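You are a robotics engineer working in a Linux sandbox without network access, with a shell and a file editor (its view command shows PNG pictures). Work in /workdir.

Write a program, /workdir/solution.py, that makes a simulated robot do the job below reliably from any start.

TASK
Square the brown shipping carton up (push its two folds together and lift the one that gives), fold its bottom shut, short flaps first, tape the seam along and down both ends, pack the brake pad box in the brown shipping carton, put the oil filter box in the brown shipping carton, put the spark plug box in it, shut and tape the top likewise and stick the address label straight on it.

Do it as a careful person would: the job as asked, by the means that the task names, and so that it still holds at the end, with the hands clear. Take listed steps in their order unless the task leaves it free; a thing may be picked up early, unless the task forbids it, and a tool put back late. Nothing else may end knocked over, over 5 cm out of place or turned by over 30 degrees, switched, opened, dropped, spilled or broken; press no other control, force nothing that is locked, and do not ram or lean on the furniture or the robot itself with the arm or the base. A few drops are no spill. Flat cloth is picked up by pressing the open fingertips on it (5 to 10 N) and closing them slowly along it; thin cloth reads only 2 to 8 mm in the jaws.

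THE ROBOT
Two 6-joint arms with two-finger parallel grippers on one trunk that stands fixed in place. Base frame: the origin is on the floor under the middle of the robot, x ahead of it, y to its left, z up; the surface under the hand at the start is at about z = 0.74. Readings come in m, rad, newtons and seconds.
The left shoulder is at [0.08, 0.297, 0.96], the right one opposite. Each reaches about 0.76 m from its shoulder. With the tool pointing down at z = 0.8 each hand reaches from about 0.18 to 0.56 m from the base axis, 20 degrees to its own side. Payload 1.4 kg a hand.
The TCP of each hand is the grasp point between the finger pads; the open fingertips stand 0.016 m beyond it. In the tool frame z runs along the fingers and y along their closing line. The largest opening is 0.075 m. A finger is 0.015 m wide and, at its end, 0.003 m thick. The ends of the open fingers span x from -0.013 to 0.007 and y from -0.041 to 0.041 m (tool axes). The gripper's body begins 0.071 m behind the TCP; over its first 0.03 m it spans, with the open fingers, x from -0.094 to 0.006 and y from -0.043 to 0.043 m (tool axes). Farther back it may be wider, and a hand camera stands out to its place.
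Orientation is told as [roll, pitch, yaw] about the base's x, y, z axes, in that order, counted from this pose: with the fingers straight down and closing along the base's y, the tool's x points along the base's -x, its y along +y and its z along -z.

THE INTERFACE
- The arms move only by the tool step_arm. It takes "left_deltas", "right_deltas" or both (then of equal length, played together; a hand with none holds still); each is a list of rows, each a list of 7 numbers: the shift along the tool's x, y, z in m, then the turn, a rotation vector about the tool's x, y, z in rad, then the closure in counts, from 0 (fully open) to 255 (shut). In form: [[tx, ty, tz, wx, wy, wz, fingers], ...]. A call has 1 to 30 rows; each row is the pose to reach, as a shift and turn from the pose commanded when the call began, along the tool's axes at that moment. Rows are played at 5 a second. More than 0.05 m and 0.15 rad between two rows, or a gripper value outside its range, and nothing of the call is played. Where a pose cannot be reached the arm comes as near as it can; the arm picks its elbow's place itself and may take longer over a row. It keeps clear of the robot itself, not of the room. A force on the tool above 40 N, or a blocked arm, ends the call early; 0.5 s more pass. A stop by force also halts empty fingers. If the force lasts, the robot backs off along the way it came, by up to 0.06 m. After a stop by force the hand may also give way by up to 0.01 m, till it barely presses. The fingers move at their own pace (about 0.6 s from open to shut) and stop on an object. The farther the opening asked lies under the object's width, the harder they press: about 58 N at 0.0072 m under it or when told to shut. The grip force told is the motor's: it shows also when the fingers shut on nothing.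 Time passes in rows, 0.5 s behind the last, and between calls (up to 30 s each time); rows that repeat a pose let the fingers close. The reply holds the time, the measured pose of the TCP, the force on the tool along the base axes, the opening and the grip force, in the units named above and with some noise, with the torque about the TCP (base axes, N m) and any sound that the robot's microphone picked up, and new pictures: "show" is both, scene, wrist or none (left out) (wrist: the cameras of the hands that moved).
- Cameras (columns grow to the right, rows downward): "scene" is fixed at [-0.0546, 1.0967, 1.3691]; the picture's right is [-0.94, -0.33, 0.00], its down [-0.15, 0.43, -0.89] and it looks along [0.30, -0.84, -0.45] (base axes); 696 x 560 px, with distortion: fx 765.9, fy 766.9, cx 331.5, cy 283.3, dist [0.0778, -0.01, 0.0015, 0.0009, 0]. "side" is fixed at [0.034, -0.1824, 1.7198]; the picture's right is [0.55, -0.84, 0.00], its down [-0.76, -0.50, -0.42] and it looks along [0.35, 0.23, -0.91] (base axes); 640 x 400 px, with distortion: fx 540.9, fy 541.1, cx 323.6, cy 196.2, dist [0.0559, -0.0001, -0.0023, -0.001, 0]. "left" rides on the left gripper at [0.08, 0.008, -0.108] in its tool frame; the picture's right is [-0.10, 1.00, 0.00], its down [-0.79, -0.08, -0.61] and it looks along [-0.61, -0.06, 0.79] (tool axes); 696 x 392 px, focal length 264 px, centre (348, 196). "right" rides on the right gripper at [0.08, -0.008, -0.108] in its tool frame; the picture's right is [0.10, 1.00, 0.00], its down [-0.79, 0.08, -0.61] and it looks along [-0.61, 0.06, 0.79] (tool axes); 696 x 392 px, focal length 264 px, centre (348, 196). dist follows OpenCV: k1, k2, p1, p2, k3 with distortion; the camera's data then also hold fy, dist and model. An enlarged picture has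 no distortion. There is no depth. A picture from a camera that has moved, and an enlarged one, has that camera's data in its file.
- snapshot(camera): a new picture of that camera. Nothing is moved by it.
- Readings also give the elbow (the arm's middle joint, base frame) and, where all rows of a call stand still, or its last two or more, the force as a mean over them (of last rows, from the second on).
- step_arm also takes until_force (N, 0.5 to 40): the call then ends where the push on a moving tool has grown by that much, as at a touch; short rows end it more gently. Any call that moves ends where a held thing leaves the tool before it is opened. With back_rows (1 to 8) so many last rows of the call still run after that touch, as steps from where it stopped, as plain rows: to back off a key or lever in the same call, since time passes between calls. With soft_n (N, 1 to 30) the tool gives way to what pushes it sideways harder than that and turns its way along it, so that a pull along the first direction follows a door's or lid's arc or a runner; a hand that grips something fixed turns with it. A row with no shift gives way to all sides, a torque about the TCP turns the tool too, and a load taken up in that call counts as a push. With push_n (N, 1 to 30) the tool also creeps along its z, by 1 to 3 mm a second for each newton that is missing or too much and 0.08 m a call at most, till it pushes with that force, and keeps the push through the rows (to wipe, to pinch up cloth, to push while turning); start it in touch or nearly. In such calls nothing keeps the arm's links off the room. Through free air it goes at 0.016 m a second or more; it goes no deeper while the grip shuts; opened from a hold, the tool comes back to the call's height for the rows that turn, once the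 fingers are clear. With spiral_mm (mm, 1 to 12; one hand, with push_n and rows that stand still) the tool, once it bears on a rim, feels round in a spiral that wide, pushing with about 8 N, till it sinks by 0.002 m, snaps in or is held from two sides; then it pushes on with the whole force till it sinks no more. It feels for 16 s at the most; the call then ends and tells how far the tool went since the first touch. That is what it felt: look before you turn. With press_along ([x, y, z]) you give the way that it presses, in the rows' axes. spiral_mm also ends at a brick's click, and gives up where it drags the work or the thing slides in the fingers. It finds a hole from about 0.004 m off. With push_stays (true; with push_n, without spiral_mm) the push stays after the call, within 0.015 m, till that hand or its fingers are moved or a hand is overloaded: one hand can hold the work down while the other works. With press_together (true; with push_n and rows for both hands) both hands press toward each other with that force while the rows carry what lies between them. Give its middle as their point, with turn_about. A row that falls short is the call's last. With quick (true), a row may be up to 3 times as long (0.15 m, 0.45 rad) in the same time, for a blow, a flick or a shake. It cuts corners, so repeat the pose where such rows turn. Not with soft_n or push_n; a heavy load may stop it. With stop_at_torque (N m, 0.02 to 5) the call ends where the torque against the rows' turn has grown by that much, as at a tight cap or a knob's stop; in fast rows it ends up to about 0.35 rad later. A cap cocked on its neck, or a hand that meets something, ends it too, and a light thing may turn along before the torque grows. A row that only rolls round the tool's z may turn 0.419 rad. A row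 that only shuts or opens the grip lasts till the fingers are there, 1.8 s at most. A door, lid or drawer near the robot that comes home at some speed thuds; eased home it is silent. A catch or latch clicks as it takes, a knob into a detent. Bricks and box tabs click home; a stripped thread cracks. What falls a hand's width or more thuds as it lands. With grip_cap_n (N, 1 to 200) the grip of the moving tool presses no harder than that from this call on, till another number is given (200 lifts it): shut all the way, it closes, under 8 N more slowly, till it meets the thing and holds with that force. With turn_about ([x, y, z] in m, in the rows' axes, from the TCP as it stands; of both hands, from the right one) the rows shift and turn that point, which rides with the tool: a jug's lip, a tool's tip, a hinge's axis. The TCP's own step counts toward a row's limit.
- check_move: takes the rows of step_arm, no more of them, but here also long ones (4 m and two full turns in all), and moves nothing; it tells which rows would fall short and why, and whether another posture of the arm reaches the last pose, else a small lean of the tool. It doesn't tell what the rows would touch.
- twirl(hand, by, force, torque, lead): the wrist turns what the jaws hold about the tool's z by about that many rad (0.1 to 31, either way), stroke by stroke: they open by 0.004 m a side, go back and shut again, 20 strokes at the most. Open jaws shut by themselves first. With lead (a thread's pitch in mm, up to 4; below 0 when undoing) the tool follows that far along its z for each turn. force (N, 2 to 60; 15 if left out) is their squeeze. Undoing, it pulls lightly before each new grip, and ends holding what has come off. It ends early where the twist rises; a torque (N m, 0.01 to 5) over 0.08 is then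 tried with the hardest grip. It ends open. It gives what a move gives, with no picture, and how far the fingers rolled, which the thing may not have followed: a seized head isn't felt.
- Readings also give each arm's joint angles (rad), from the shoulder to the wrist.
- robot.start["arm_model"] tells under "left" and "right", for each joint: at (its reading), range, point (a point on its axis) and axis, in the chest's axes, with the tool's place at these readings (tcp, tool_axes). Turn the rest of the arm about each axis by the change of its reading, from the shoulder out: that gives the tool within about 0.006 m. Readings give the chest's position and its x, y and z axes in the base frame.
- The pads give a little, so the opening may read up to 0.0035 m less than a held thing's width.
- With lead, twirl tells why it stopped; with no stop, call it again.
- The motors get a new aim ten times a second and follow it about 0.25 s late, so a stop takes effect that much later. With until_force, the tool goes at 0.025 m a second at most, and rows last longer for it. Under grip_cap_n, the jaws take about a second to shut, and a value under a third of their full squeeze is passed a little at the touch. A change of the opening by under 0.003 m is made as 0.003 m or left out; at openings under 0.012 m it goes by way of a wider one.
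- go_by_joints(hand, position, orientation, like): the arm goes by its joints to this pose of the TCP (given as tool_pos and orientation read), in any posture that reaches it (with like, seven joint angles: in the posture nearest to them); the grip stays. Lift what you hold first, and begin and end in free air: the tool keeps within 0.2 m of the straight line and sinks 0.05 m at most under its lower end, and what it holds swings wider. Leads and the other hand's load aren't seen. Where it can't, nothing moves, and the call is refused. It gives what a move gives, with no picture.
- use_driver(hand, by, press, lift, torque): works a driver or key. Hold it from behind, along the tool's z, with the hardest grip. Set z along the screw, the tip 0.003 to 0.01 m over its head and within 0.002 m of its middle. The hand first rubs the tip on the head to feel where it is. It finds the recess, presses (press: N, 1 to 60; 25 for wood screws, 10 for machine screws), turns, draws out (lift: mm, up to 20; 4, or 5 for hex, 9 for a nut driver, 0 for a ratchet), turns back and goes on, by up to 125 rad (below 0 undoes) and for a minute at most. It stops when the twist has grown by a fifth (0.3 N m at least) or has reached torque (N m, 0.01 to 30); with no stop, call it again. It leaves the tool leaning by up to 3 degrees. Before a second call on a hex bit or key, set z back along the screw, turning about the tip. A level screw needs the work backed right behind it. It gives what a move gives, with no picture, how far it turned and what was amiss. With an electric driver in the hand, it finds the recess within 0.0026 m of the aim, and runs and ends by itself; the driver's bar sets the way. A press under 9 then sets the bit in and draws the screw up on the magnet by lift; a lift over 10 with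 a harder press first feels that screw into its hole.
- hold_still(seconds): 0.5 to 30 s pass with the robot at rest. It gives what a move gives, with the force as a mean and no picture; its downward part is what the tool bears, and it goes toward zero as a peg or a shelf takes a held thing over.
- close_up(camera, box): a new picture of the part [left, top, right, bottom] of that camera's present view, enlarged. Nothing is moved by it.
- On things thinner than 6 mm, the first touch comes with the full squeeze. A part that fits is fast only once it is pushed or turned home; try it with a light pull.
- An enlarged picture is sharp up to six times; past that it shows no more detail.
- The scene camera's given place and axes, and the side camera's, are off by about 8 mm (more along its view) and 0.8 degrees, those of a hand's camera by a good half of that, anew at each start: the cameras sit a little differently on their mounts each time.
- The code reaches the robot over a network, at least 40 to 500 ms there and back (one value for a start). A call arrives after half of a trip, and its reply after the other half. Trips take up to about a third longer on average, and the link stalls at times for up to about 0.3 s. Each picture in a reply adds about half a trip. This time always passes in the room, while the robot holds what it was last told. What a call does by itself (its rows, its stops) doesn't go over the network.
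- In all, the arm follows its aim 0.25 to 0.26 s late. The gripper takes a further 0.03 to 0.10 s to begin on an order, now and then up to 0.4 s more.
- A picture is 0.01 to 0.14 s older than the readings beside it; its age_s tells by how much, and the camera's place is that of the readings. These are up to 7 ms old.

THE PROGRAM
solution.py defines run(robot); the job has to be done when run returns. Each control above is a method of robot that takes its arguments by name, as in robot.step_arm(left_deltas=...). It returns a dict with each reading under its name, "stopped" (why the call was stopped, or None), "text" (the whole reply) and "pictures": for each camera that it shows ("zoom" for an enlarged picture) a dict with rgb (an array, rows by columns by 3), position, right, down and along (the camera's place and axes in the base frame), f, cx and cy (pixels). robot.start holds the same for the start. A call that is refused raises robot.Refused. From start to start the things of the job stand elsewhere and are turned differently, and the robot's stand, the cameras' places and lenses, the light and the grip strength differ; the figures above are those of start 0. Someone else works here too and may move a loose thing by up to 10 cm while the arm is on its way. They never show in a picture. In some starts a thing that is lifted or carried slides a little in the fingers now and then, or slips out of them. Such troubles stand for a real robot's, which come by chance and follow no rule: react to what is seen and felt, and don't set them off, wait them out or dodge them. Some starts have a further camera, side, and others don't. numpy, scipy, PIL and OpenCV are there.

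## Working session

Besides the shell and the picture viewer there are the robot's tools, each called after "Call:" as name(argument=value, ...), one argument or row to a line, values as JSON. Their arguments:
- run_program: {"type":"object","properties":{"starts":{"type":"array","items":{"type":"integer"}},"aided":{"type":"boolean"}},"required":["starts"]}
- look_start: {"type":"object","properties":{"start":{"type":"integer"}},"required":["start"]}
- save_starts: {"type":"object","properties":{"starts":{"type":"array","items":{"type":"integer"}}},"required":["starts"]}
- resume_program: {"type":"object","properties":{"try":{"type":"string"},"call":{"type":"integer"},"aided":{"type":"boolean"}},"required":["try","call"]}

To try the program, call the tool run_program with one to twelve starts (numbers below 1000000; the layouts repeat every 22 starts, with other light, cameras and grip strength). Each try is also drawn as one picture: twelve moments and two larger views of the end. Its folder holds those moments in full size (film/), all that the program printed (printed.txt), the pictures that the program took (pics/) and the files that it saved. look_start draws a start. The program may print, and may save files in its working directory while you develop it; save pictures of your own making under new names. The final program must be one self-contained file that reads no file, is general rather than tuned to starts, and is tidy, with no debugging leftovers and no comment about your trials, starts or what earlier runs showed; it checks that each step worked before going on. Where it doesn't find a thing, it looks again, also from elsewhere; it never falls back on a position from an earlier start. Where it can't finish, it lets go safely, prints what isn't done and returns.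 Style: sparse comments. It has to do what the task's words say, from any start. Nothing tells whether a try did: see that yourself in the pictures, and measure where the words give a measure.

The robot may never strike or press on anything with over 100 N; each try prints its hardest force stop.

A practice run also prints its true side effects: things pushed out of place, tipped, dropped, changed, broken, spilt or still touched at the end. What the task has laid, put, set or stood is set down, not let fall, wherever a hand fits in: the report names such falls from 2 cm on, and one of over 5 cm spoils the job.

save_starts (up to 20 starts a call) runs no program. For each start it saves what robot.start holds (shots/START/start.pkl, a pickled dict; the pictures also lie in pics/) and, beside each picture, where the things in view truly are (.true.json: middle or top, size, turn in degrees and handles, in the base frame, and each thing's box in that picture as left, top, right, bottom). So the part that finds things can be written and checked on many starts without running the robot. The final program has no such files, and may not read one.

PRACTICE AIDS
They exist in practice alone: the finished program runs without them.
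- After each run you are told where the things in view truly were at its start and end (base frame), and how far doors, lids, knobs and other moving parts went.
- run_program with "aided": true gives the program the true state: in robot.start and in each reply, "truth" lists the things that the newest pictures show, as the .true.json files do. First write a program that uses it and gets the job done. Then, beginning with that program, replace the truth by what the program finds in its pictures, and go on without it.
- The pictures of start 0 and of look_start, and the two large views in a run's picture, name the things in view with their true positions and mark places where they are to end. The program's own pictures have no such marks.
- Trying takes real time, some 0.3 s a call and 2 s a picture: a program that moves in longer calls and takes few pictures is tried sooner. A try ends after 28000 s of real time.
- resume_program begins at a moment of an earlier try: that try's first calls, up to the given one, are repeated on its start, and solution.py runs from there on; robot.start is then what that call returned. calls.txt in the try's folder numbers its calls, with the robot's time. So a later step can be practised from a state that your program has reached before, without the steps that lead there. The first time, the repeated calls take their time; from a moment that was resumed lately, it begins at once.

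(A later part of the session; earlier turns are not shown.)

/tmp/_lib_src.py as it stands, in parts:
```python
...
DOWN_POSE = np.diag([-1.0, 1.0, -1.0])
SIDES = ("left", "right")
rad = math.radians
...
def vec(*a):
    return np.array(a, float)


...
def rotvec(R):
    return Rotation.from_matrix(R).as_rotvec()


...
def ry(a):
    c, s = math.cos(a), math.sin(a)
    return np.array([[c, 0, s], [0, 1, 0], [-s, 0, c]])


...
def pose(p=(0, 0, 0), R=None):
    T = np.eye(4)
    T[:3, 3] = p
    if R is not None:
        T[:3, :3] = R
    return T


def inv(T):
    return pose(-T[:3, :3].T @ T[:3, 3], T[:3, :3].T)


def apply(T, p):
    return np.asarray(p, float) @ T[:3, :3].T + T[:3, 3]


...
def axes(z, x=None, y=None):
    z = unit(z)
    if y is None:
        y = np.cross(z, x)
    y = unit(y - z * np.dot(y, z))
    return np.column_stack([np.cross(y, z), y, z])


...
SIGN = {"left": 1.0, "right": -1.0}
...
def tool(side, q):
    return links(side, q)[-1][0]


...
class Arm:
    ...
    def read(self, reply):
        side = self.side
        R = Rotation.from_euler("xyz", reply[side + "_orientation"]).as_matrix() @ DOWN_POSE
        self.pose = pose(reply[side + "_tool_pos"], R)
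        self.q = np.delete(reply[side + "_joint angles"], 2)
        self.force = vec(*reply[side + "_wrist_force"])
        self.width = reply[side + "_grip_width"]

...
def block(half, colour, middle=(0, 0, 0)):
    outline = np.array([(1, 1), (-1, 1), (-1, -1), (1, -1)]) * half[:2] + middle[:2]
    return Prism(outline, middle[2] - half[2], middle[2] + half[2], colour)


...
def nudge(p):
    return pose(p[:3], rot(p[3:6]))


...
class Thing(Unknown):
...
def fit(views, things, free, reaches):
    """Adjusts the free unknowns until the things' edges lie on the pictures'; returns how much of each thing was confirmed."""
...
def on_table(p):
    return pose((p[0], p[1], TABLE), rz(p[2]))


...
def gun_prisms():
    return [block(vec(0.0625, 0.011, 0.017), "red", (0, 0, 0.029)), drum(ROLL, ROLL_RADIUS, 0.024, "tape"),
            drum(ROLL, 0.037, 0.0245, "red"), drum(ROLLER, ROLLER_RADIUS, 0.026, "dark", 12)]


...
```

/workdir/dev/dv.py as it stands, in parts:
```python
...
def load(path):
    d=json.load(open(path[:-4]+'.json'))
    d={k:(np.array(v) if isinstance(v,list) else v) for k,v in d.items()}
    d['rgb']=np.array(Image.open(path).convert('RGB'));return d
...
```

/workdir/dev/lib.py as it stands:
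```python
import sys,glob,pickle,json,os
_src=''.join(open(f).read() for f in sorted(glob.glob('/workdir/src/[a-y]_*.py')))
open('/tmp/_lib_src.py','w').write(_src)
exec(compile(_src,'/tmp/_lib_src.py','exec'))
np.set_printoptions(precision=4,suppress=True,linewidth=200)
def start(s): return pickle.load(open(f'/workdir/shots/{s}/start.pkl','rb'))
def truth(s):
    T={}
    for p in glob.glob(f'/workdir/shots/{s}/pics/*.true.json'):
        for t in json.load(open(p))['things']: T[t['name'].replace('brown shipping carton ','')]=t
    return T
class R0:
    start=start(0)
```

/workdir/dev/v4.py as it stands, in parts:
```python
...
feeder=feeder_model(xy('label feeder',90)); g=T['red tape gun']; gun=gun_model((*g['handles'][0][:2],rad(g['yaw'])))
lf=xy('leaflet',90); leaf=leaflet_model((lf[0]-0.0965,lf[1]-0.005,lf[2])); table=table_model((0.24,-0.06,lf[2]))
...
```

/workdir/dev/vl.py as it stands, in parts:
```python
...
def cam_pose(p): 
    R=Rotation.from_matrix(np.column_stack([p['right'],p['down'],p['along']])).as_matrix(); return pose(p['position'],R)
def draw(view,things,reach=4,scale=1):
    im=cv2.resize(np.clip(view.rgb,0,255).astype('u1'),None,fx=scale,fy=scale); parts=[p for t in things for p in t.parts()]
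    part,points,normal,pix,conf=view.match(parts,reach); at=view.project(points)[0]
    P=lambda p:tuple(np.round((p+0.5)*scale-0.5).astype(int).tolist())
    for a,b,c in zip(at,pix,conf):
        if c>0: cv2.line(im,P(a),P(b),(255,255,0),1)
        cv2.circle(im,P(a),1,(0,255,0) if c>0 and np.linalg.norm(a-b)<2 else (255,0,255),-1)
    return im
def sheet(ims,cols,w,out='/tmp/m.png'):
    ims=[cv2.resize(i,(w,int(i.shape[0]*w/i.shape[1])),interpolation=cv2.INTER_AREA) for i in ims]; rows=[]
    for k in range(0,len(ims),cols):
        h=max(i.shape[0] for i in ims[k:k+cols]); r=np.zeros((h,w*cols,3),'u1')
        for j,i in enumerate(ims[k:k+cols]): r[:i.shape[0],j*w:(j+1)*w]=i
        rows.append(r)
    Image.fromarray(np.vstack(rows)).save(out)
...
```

View /tmp/m.png

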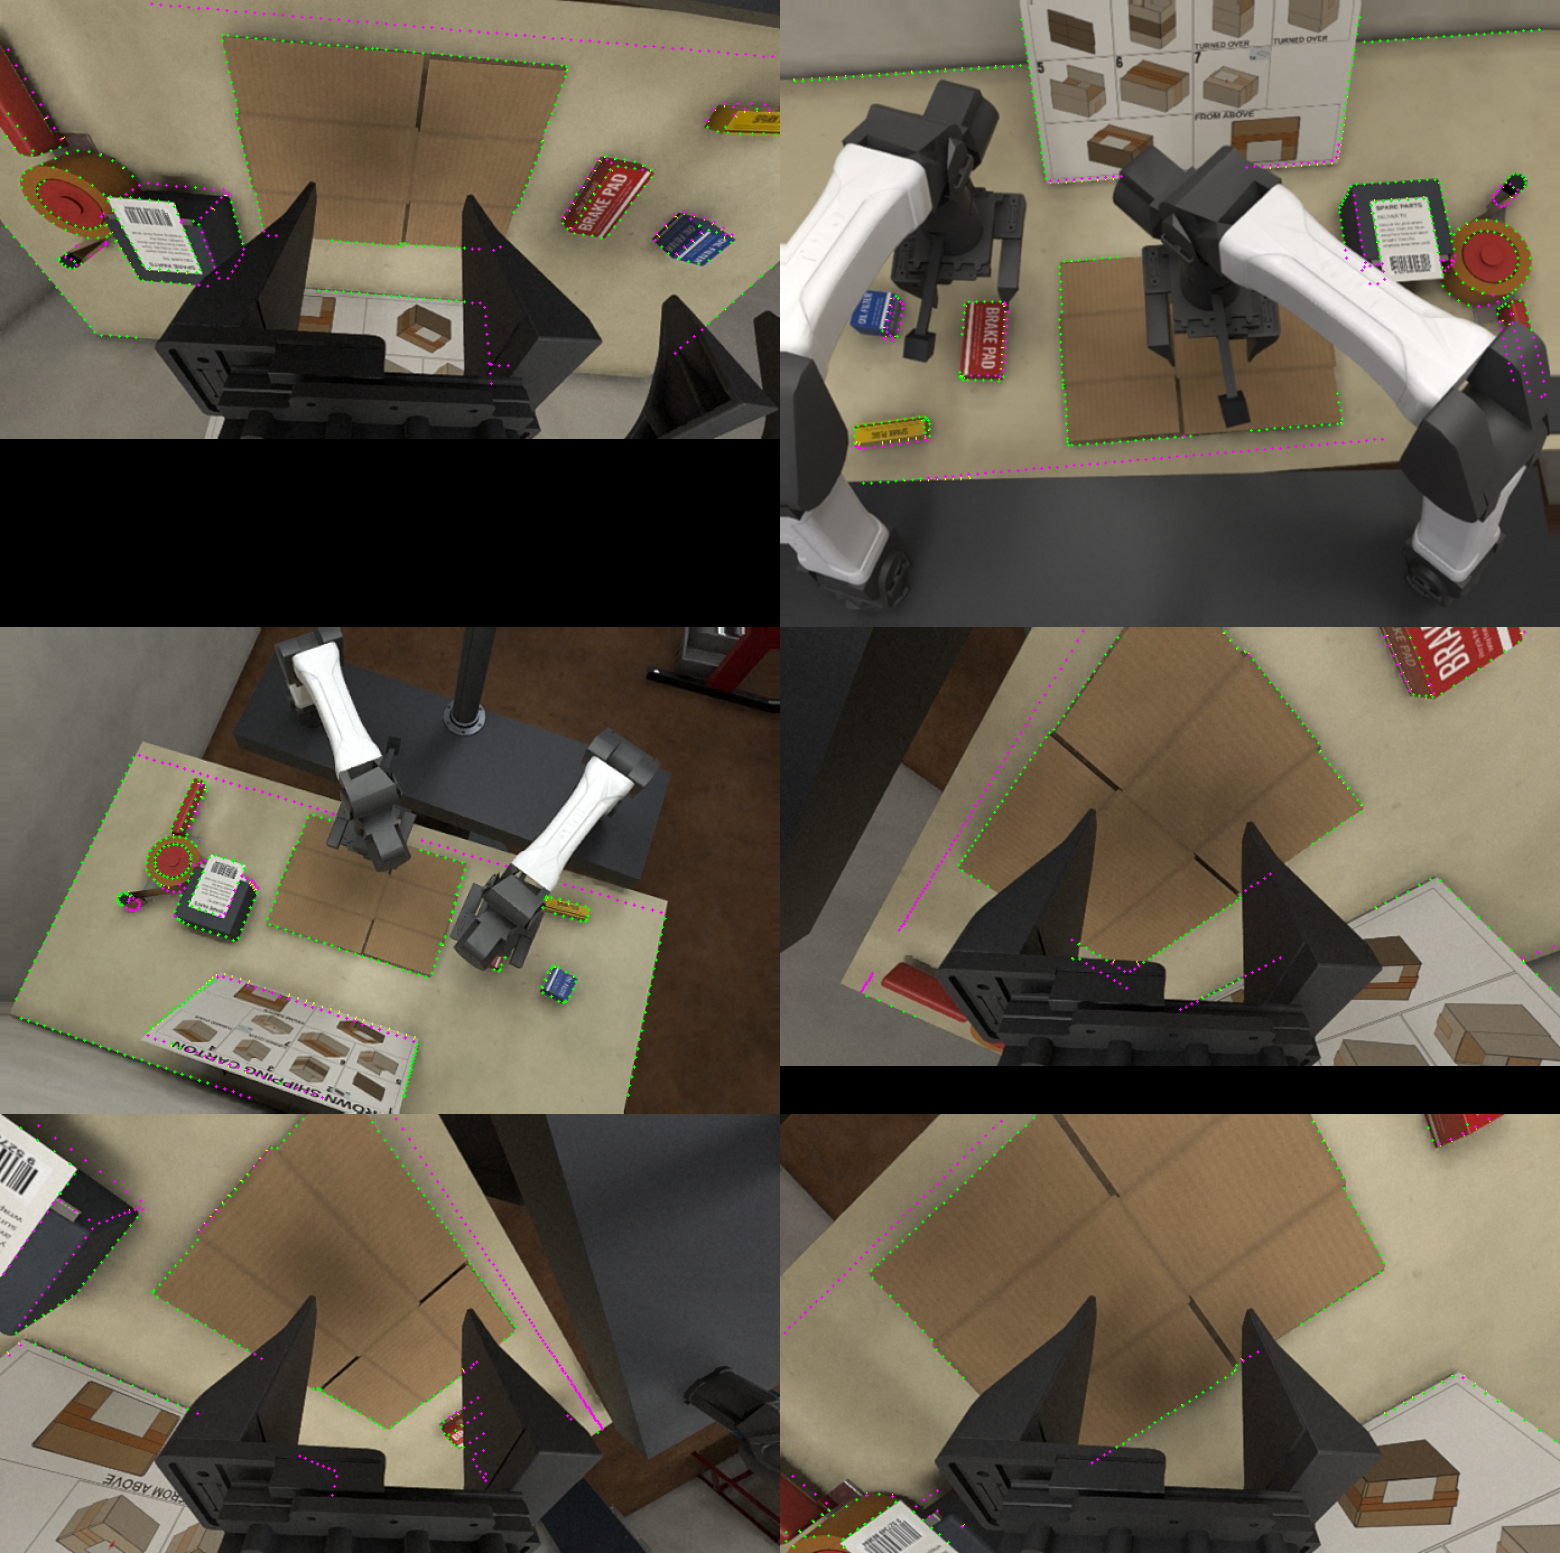

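```bash
cd /workdir/dev && cat > v5.py <<'E'
from lib import *
from scipy.optimize import least_squares
D=pickle.load(open('/tmp/cams21.pkl','rb'))
for side in SIDES:
    S=[(np.delete(r[cam+'_joint angles'],2),C,Tt,T,cov) for (cam,r,C,Tt),T,cov in D if cam==side]
    print(side,'mount',np.mean([inv(Tt)@C for q,C,Tt,T,cov in S],0)[:3].round(4), 'fk err',np.abs([tool(side,q)[:3,3]-Tt[:3,3] for q,C,Tt,T,cov in S]).max())
    def res(p,pri=True):
        out=[]
        for q,C,Tt,T,cov in S:
            M=inv(tool(side,q))@C
            E=tool(side,q+p[:6])@nudge(p[6:12])@M
            out.append(np.r_[T[:3,3]-E[:3,3],rotvec(T[:3,:3]@E[:3,:3].T)])
        out=np.array(out)
        if not pri: return out
        W=[np.linalg.cholesky(np.linalg.inv(cov+np.diag([0.001**2]*3+[0.003**2]*3))).T for *_,cov in S]
        return np.r_[np.concatenate([w@o for w,o in zip(W,out)]),p[:6]/0.04,p[6:9]/0.004,p[9:]/0.01]
    r=least_squares(res,np.zeros(12),loss='soft_l1'); p=r.x
    print('offs',np.degrees(p[:6]).round(2),'mount',(1000*p[6:9]).round(1),np.degrees(p[9:]).round(2))
    o=res(p,False); print(np.c_[1000*o[:,:3],np.degrees(o[:,3:]),[1000*np.sqrt(np.trace(c[-1][:3,:3])) for c in S],[1000*(tool(side,c[0]+p[:6])[:3,3]-tool(side,c[0])[:3,3]) for c in S]].round(1))
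E
python3 v5.py
```

```text
left mount [[-0.097  -0.7875 -0.6087  0.078 ]
 [ 0.9953 -0.0771 -0.0589  0.0068]
 [-0.0005 -0.6115  0.7912 -0.1067]] fk err 0.0007379333156359302
offs [-0.19  0.6  -0.48  0.91  0.01 -2.96] mount [ 8.4 -1.8 -8.7] [-0.23  0.    0.15]
[[-0.5 -0.5  1.7 -0.8 -0.   0.3  1.4 -1.2  3.8 -0.5]
 [-1.6  1.9 -5.5  0.4 -0.3 -0.1  1.6  1.2  5.  -2.3]
 [-0.5 -1.  -1.8  0.3  0.  -0.1  1.3 -1.   4.2 -2.9]
 [ 1.1  0.2 -1.9  0.1  0.   0.3  1.  -0.6  4.4 -1.9]
 [ 1.6  1.1 -1.8 -0.1  0.   0.2  1.  -0.7  4.6 -1.5]
 [-1.4 -1.1 -0.6  0.1  0.  -0.2  1.4 -1.1  3.8 -2.7]
 [-0.5  1.6 -1.4  0.3 -0.1 -0.1  1.8 -1.6  3.1 -3.8]
 [-0.8 -0.1  2.6 -0.1  0.5 -0.1  1.7 -0.2  3.7 -2.2]
 [ 2.1 -0.8  3.7  0.1 -0.  -0.2  2.3  0.5  3.3 -2.6]
 [ 1.7  0.3 -0.4 -0.1 -0.3  0.   3.   0.4  3.8 -1.8]
 [ 0.4  1.2  1.4 -0.4 -0.  -0.   2.  -2.4  2.7 -3. ]
 [-0.2 -1.3  1.2 -0.  -0.2  0.2  2.1 -2.3  3.  -2.8]
 [-2.1 -2.1  1.3  0.1 -0.5  0.   1.9 -2.1  3.6 -2.9]]
right mount [[ 0.0975 -0.7874 -0.6087  0.0798]
 [ 0.9952  0.0771  0.0597 -0.0072]
 [-0.     -0.6116  0.7912 -0.1075]] fk err 0.0006373929116275656
offs [-1.44  1.09 -0.75  2.74 -0.1  -1.84] mount [ 0.1 -0.9 -2.6] [ 0.3   0.07 -0.08]
[[ -0.6  -0.4  -1.3  -0.1   0.1   0.2   1.5   0.3 -12.1  -1. ]
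 [ -1.6   2.   -1.2  -0.6  -0.5   0.    2.3   0.9 -13.3  -3.9]
 [  0.8   2.6   0.7  -0.2   0.   -0.2   2.6  -2.4 -10.7   0.6]
 [  4.2   5.9   3.2  -0.4   0.3  -0.1   2.3  -1.8 -12.8  -1.9]
 [ -0.5  -1.1  -2.5   0.    0.8   0.3   1.   -0.7 -11.3  -6. ]
 [ -0.8  -1.1   1.3   0.1  -0.4   0.1   1.1   1.  -14.5  -2.6]
 [  1.1  -0.6  -0.8   0.    0.   -0.4   2.    0.2 -12.    1. ]
 [  0.5  -2.3  -2.2   0.1   0.7   0.5   1.   -2.  -12.1  -2.2]
 [ -0.1   1.1   0.7  -0.1  -0.1   0.1   1.9  -1.6 -10.1  -1.1]
 [ -4.9   3.2  -0.3  -0.6  -1.2  -0.1   3.    0.  -12.1  -4.4]
 [  0.1  -0.   -0.7   0.    0.   -0.1   1.4   0.2 -13.1  -1.8]
 [  0.8   0.4  -0.9  -0.1   0.1  -0.1   1.   -1.8 -11.7  -0.3]
 [  1.    2.3   2.3  -0.6  -0.2  -0.2   1.5   0.7 -11.    0.7]]
```

```bash
cd /workdir/dev && cat > v6.py <<'E'
exec(open('v4.py').read().split("fit(views,things,[table,leaf]")[0])
def soft(F,lo,hi,colour,spread=0.01,extra=None):
    lo,hi=np.array(lo,float),np.array(hi,float); h=(hi-lo)*0.35
    def frames(p):
        B=F(p) if callable(F) else F
        return [B@pose(np.where(np.array(s)>0,p[3:6]-h,p[:3]+h)) for s in itertools.product((0,1),repeat=3)]
    v=np.r_[lo,hi,extra[0] if extra else []]; sp=np.r_[np.ones(6)*spread,extra[1] if extra else []]
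    return Thing(v,sp,[block(h,colour) for _ in range(8)],frames)
table=soft(lambda p:on_table((0.2,-0.068,p[6])),(-0.03,-0.6,-0.025),(0.6,0.6,0),'table',vec(.03,.03,.01,.03,.03,1e-5),([0.055],[0.02]))
leaf=soft(lambda p:on_table((0.6,-0.066,lf[2]))@pose(R=ry(p[6])),(0,-0.21,0),(0.002,0.21,0.32),'white',vec(.01,.01,.005,.01,.01,.03),([rad(30)],[0.1]))
F=on_table(feeder.value)
fb=soft(F,(-0.059,-0.06,0),(0.059,0.06,0.074),'dark',vec(.01,.01,1e-5,.01,.01,.01)); lab=soft(F,(-0.083,-0.038,0.0748),(0.031,0.038,0.0752),'white',vec(.01,.01,1e-5,.01,.01,1e-5))
G=on_table(gun.value)
hd=soft(G,(-0.0625,-0.011,0.012),(0.0625,0.011,0.046),'red',0.005)
gp=gun_prisms(); parts=[Thing(np.zeros(3),0.005,[p],lambda p:[G@pose(p)]) for p in gp[1:]]
things=[carton,*goods,table,leaf,fb,lab,hd,*parts]
fit(views,things,things[4:],(25,15,8))
fit(views,things,[v.unknowns[0] for v in views]+things[4:],(6,4,3))
for n,t in zip(('table','leaf','feeder','label','handle','roll','hub','roller'),things[4:]): print(n,t.value,t.seen.sum(0))
print(T['address label'],T['label feeder'],T['leaflet'],T['red tape gun'])
ims=[draw(views[k],things,scale=3) for k in (2,3,15,18)]
sheet([ims[0][450:1100,1400:2088],ims[1][550:1200,100:788],ims[2][500:1176,0:700],ims[3][50:700,0:700]],2,700)
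E
python3 v6.py
```

```text
dict_keys(['n', 'name', 'kw', 'r', 'real', 'pics'])
2.44765567779541
table [-0.0286 -0.6008 -0.017   0.6075  0.6014  0.      0.0506] [1360. 1481.]
leaf [-0.0029 -0.213   0.0053 -0.0001  0.2086  0.3074  0.5199] [ 809. 1016.]
feeder [-0.0531 -0.0612  0.      0.055   0.0561  0.074 ] [410. 734.]
label [-0.0875 -0.0424  0.0748  0.0307  0.0363  0.0752] [518. 638.]
handle [-0.062  -0.0108  0.0151  0.0661  0.0081  0.0438] [198. 238.]
roll [0.002  0.0014 0.0008] [272. 302.]
hub [0. 0. 0.] [0. 0.]
roller [0.0029 0.002  0.0006] [ 90. 189.]
{'name': 'address label', 'centre': [0.463, -0.334, 0.815], 'size': [0.076, 0.114, 0.0], 'yaw': -87.0, 'tilt': 0, 'foot_top_z': [0.814, 0.816]} {'name': 'label feeder', 'centre': [0.489, -0.332, 0.777], 'size': [0.12, 0.118, 0.075], 'yaw': -87.0, 'tilt': 0, 'foot_top_z': [0.74, 0.815]} {'name': 'leaflet', 'centre': [0.696, -0.06, 0.873], 'size': [0.42, 0.193, 0.265], 'yaw': -87.0, 'tilt': 0, 'foot_top_z': [0.74, 1.005]} {'name': 'red tape gun', 'centre': [0.408, -0.462, 0.769], 'size': [0.307, 0.125, 0.058], 'yaw': 3.0, 'tilt': 0, 'foot_top_z': [0.74, 0.798], 'handles': [[0.316, -0.484, 0.769]]}
```

View /tmp/m.png

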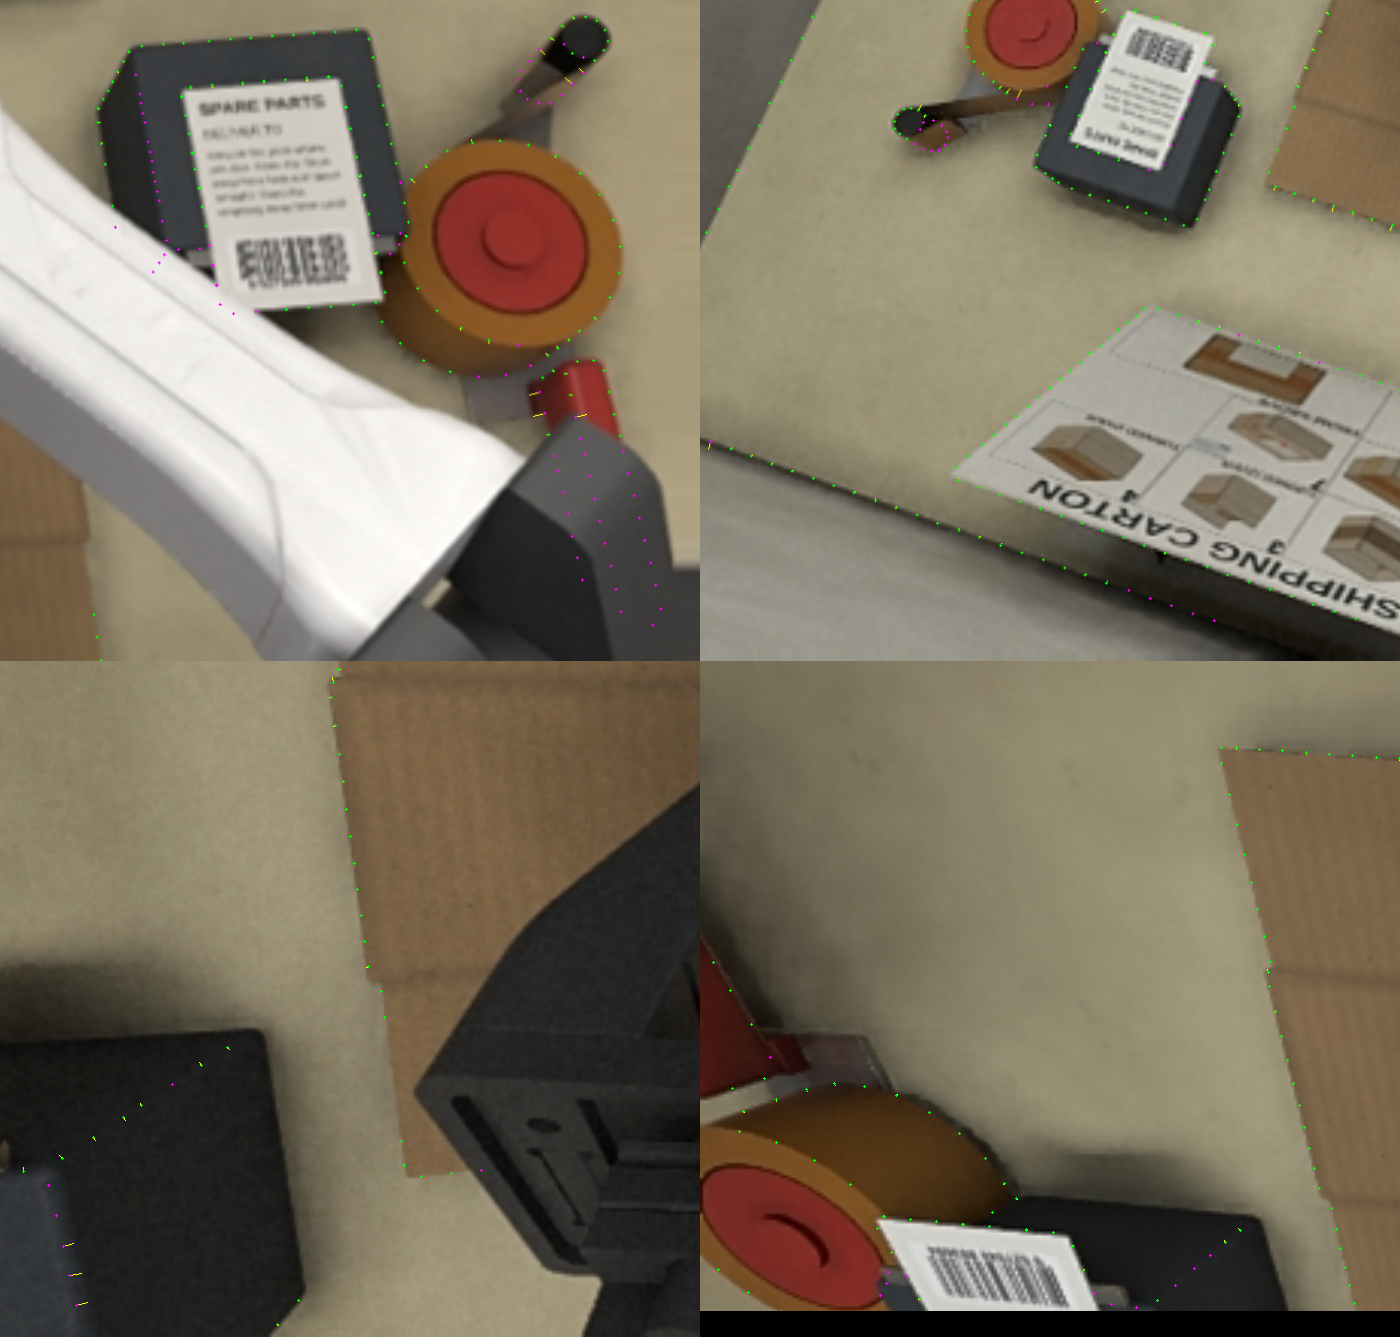

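```bash
cd /workdir/dev && cat > v7.py <<'E'
from vl import *
ims=[];M=[]
for s in range(22):
    st=start(s)
    for side in SIDES:
        p=st['pictures'][side]; Tt=pose(st[side+'_tool_pos'],Rotation.from_euler("xyz", st[side+"_orientation"]).as_matrix()@DOWN_POSE)
        m=inv(Tt)@cam_pose(p); im=p['rgb'].astype('f4')
        if side=='right': im=im[:,::-1]
        M.append(np.r_[m[:3,3]*(1,SIGN[side],1),p['f'],st[side+'_grip_width']]); ims.append(im)
M=np.array(M); print(M.mean(0),M.std(0),m)
a=np.mean(ims,0); C=pose((0.08,0.008,-0.108),axes(vec(-0.61,-0.06,0.79),x=vec(-0.1,1,0)))
def mk(im):
    im=cv2.resize(np.clip((im[130:,140:600]/255)**0.6*255,0,255).astype('u1'),None,fx=1.7,fy=1.7)
    for y in (0.0375,-0.0375):
        for x in (0.007,-0.013):
            for z in (0.016,0,-0.02,-0.04,-0.06):
                l=apply(inv(C),(x,y,z)); u=l[:2]/l[2]*264+(348,196); cv2.circle(im,tuple(((u-(140,130))*1.7).astype(int).tolist()),2,(255,0,0) if x>0 else (0,0,255),-1)
    return im
sheet([mk(a),mk(ims[0]),mk(ims[7]),mk(ims[42])],2,782)
E
python3 v7.py
```

```text
[  0.0793   0.007   -0.1075 263.9      0.075 ] [0.0006 0.0003 0.0004 0.     0.0001] [[ 0.098  -0.7877 -0.6082  0.0799]
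 [ 0.9952  0.0773  0.0602 -0.0071]
 [-0.0004 -0.6112  0.7915 -0.1076]
 [ 0.      0.      0.      1.    ]]
```

View /tmp/m.png

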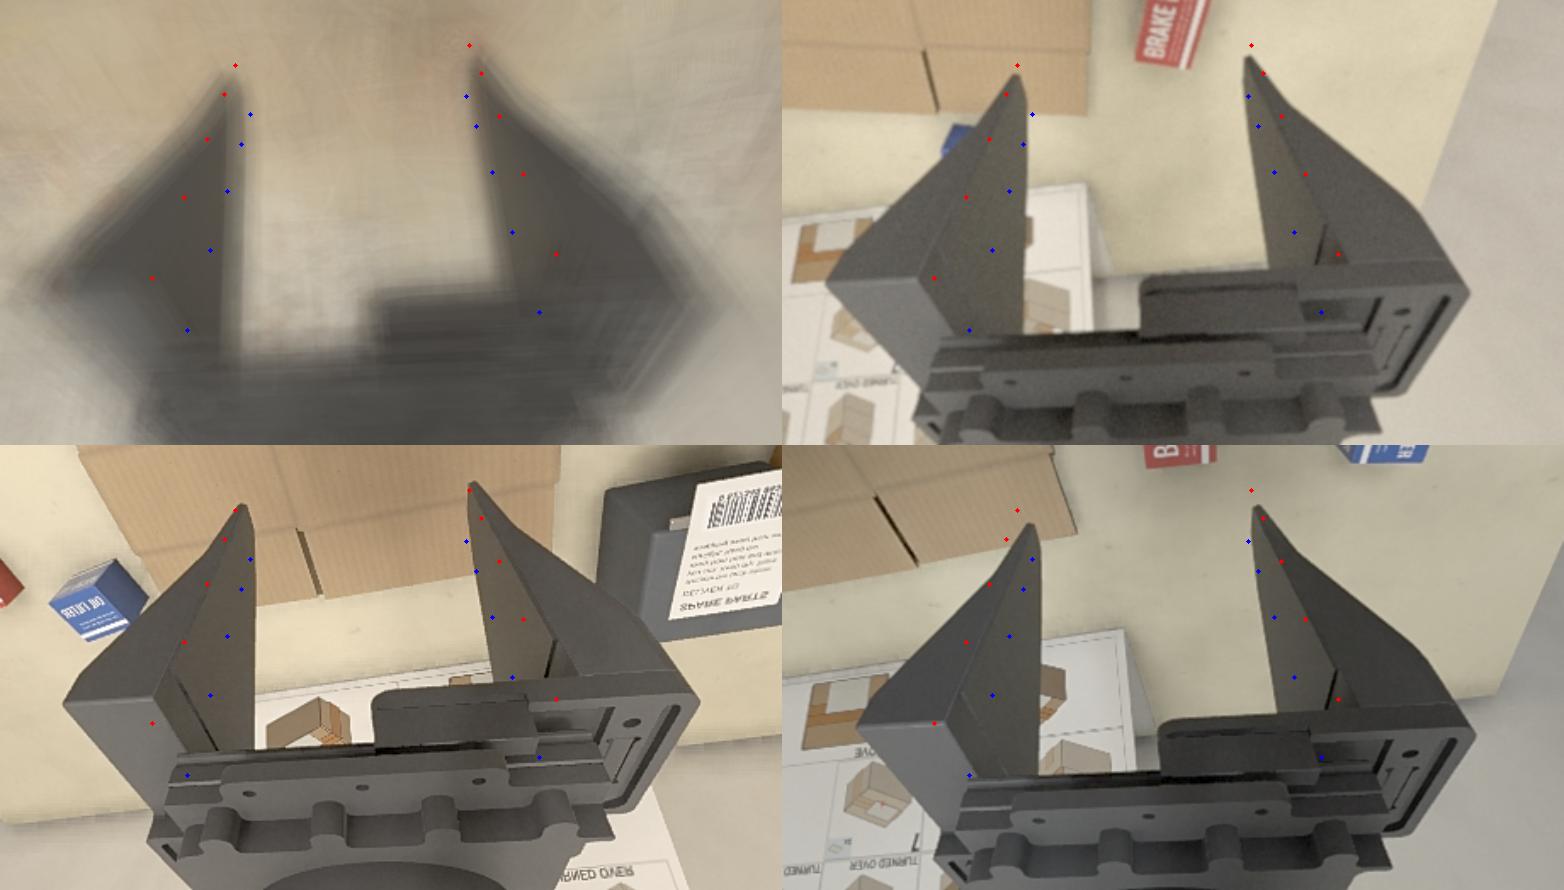

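```bash
cd /workdir; wc -l src/*.py dev/*.py; ls runs | tail -5
```

```text
   105 src/a_geom.py
   181 src/b_arm.py
   224 src/c_motion.py
    64 src/d_things.py
   240 src/e_vision.py
    40 src/f_models.py
   305 src/g_job.py
    96 dev/core0.py
   179 dev/core1.py
    31 dev/dv.py
    25 dev/e1.py
    34 dev/e10.py
    45 dev/e2.py
    28 dev/e3.py
    16 dev/e4.py
    16 dev/e5.py
    29 dev/e6.py
    45 dev/e7.py
    30 dev/e8.py
    24 dev/e9.py
    18 dev/f1.py
    11 dev/f2.py
    24 dev/f3.py
     8 dev/f4.py
    23 dev/f5.py
    39 dev/f6.py
    19 dev/fake.py
    29 dev/g1.py
    11 dev/g2.py
    18 dev/g3.py
    14 dev/g4.py
    19 dev/g5.py
    20 dev/g6.py
    11 dev/g7.py
   104 dev/hooks.py
    24 dev/k0.py
    19 dev/k1.py
    16 dev/k2.py
   154 dev/kin.py
    13 dev/lg.py
    13 dev/lib.py
    17 dev/mont.py
    37 dev/shape.py
    15 dev/t1.py
    16 dev/t2.py
     7 dev/t3.py
     6 dev/t4.py
    16 dev/v1.py
    23 dev/v2.py
     5 dev/v3.py
    36 dev/v4.py
    19 dev/v5.py
    22 dev/v6.py
    19 dev/v7.py
    22 dev/vl.py
    10 dev/x1.py
    31 dev/x2.py
    16 dev/x3.py
    14 dev/x4.py
    23 dev/x5.py
    23 dev/x6.py
    31 dev/x7.py
    37 dev/x8.py
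    50 dev/x9.py
  2859 total
027_start13
028_start13
029_start13
030_start13
031_start13
```

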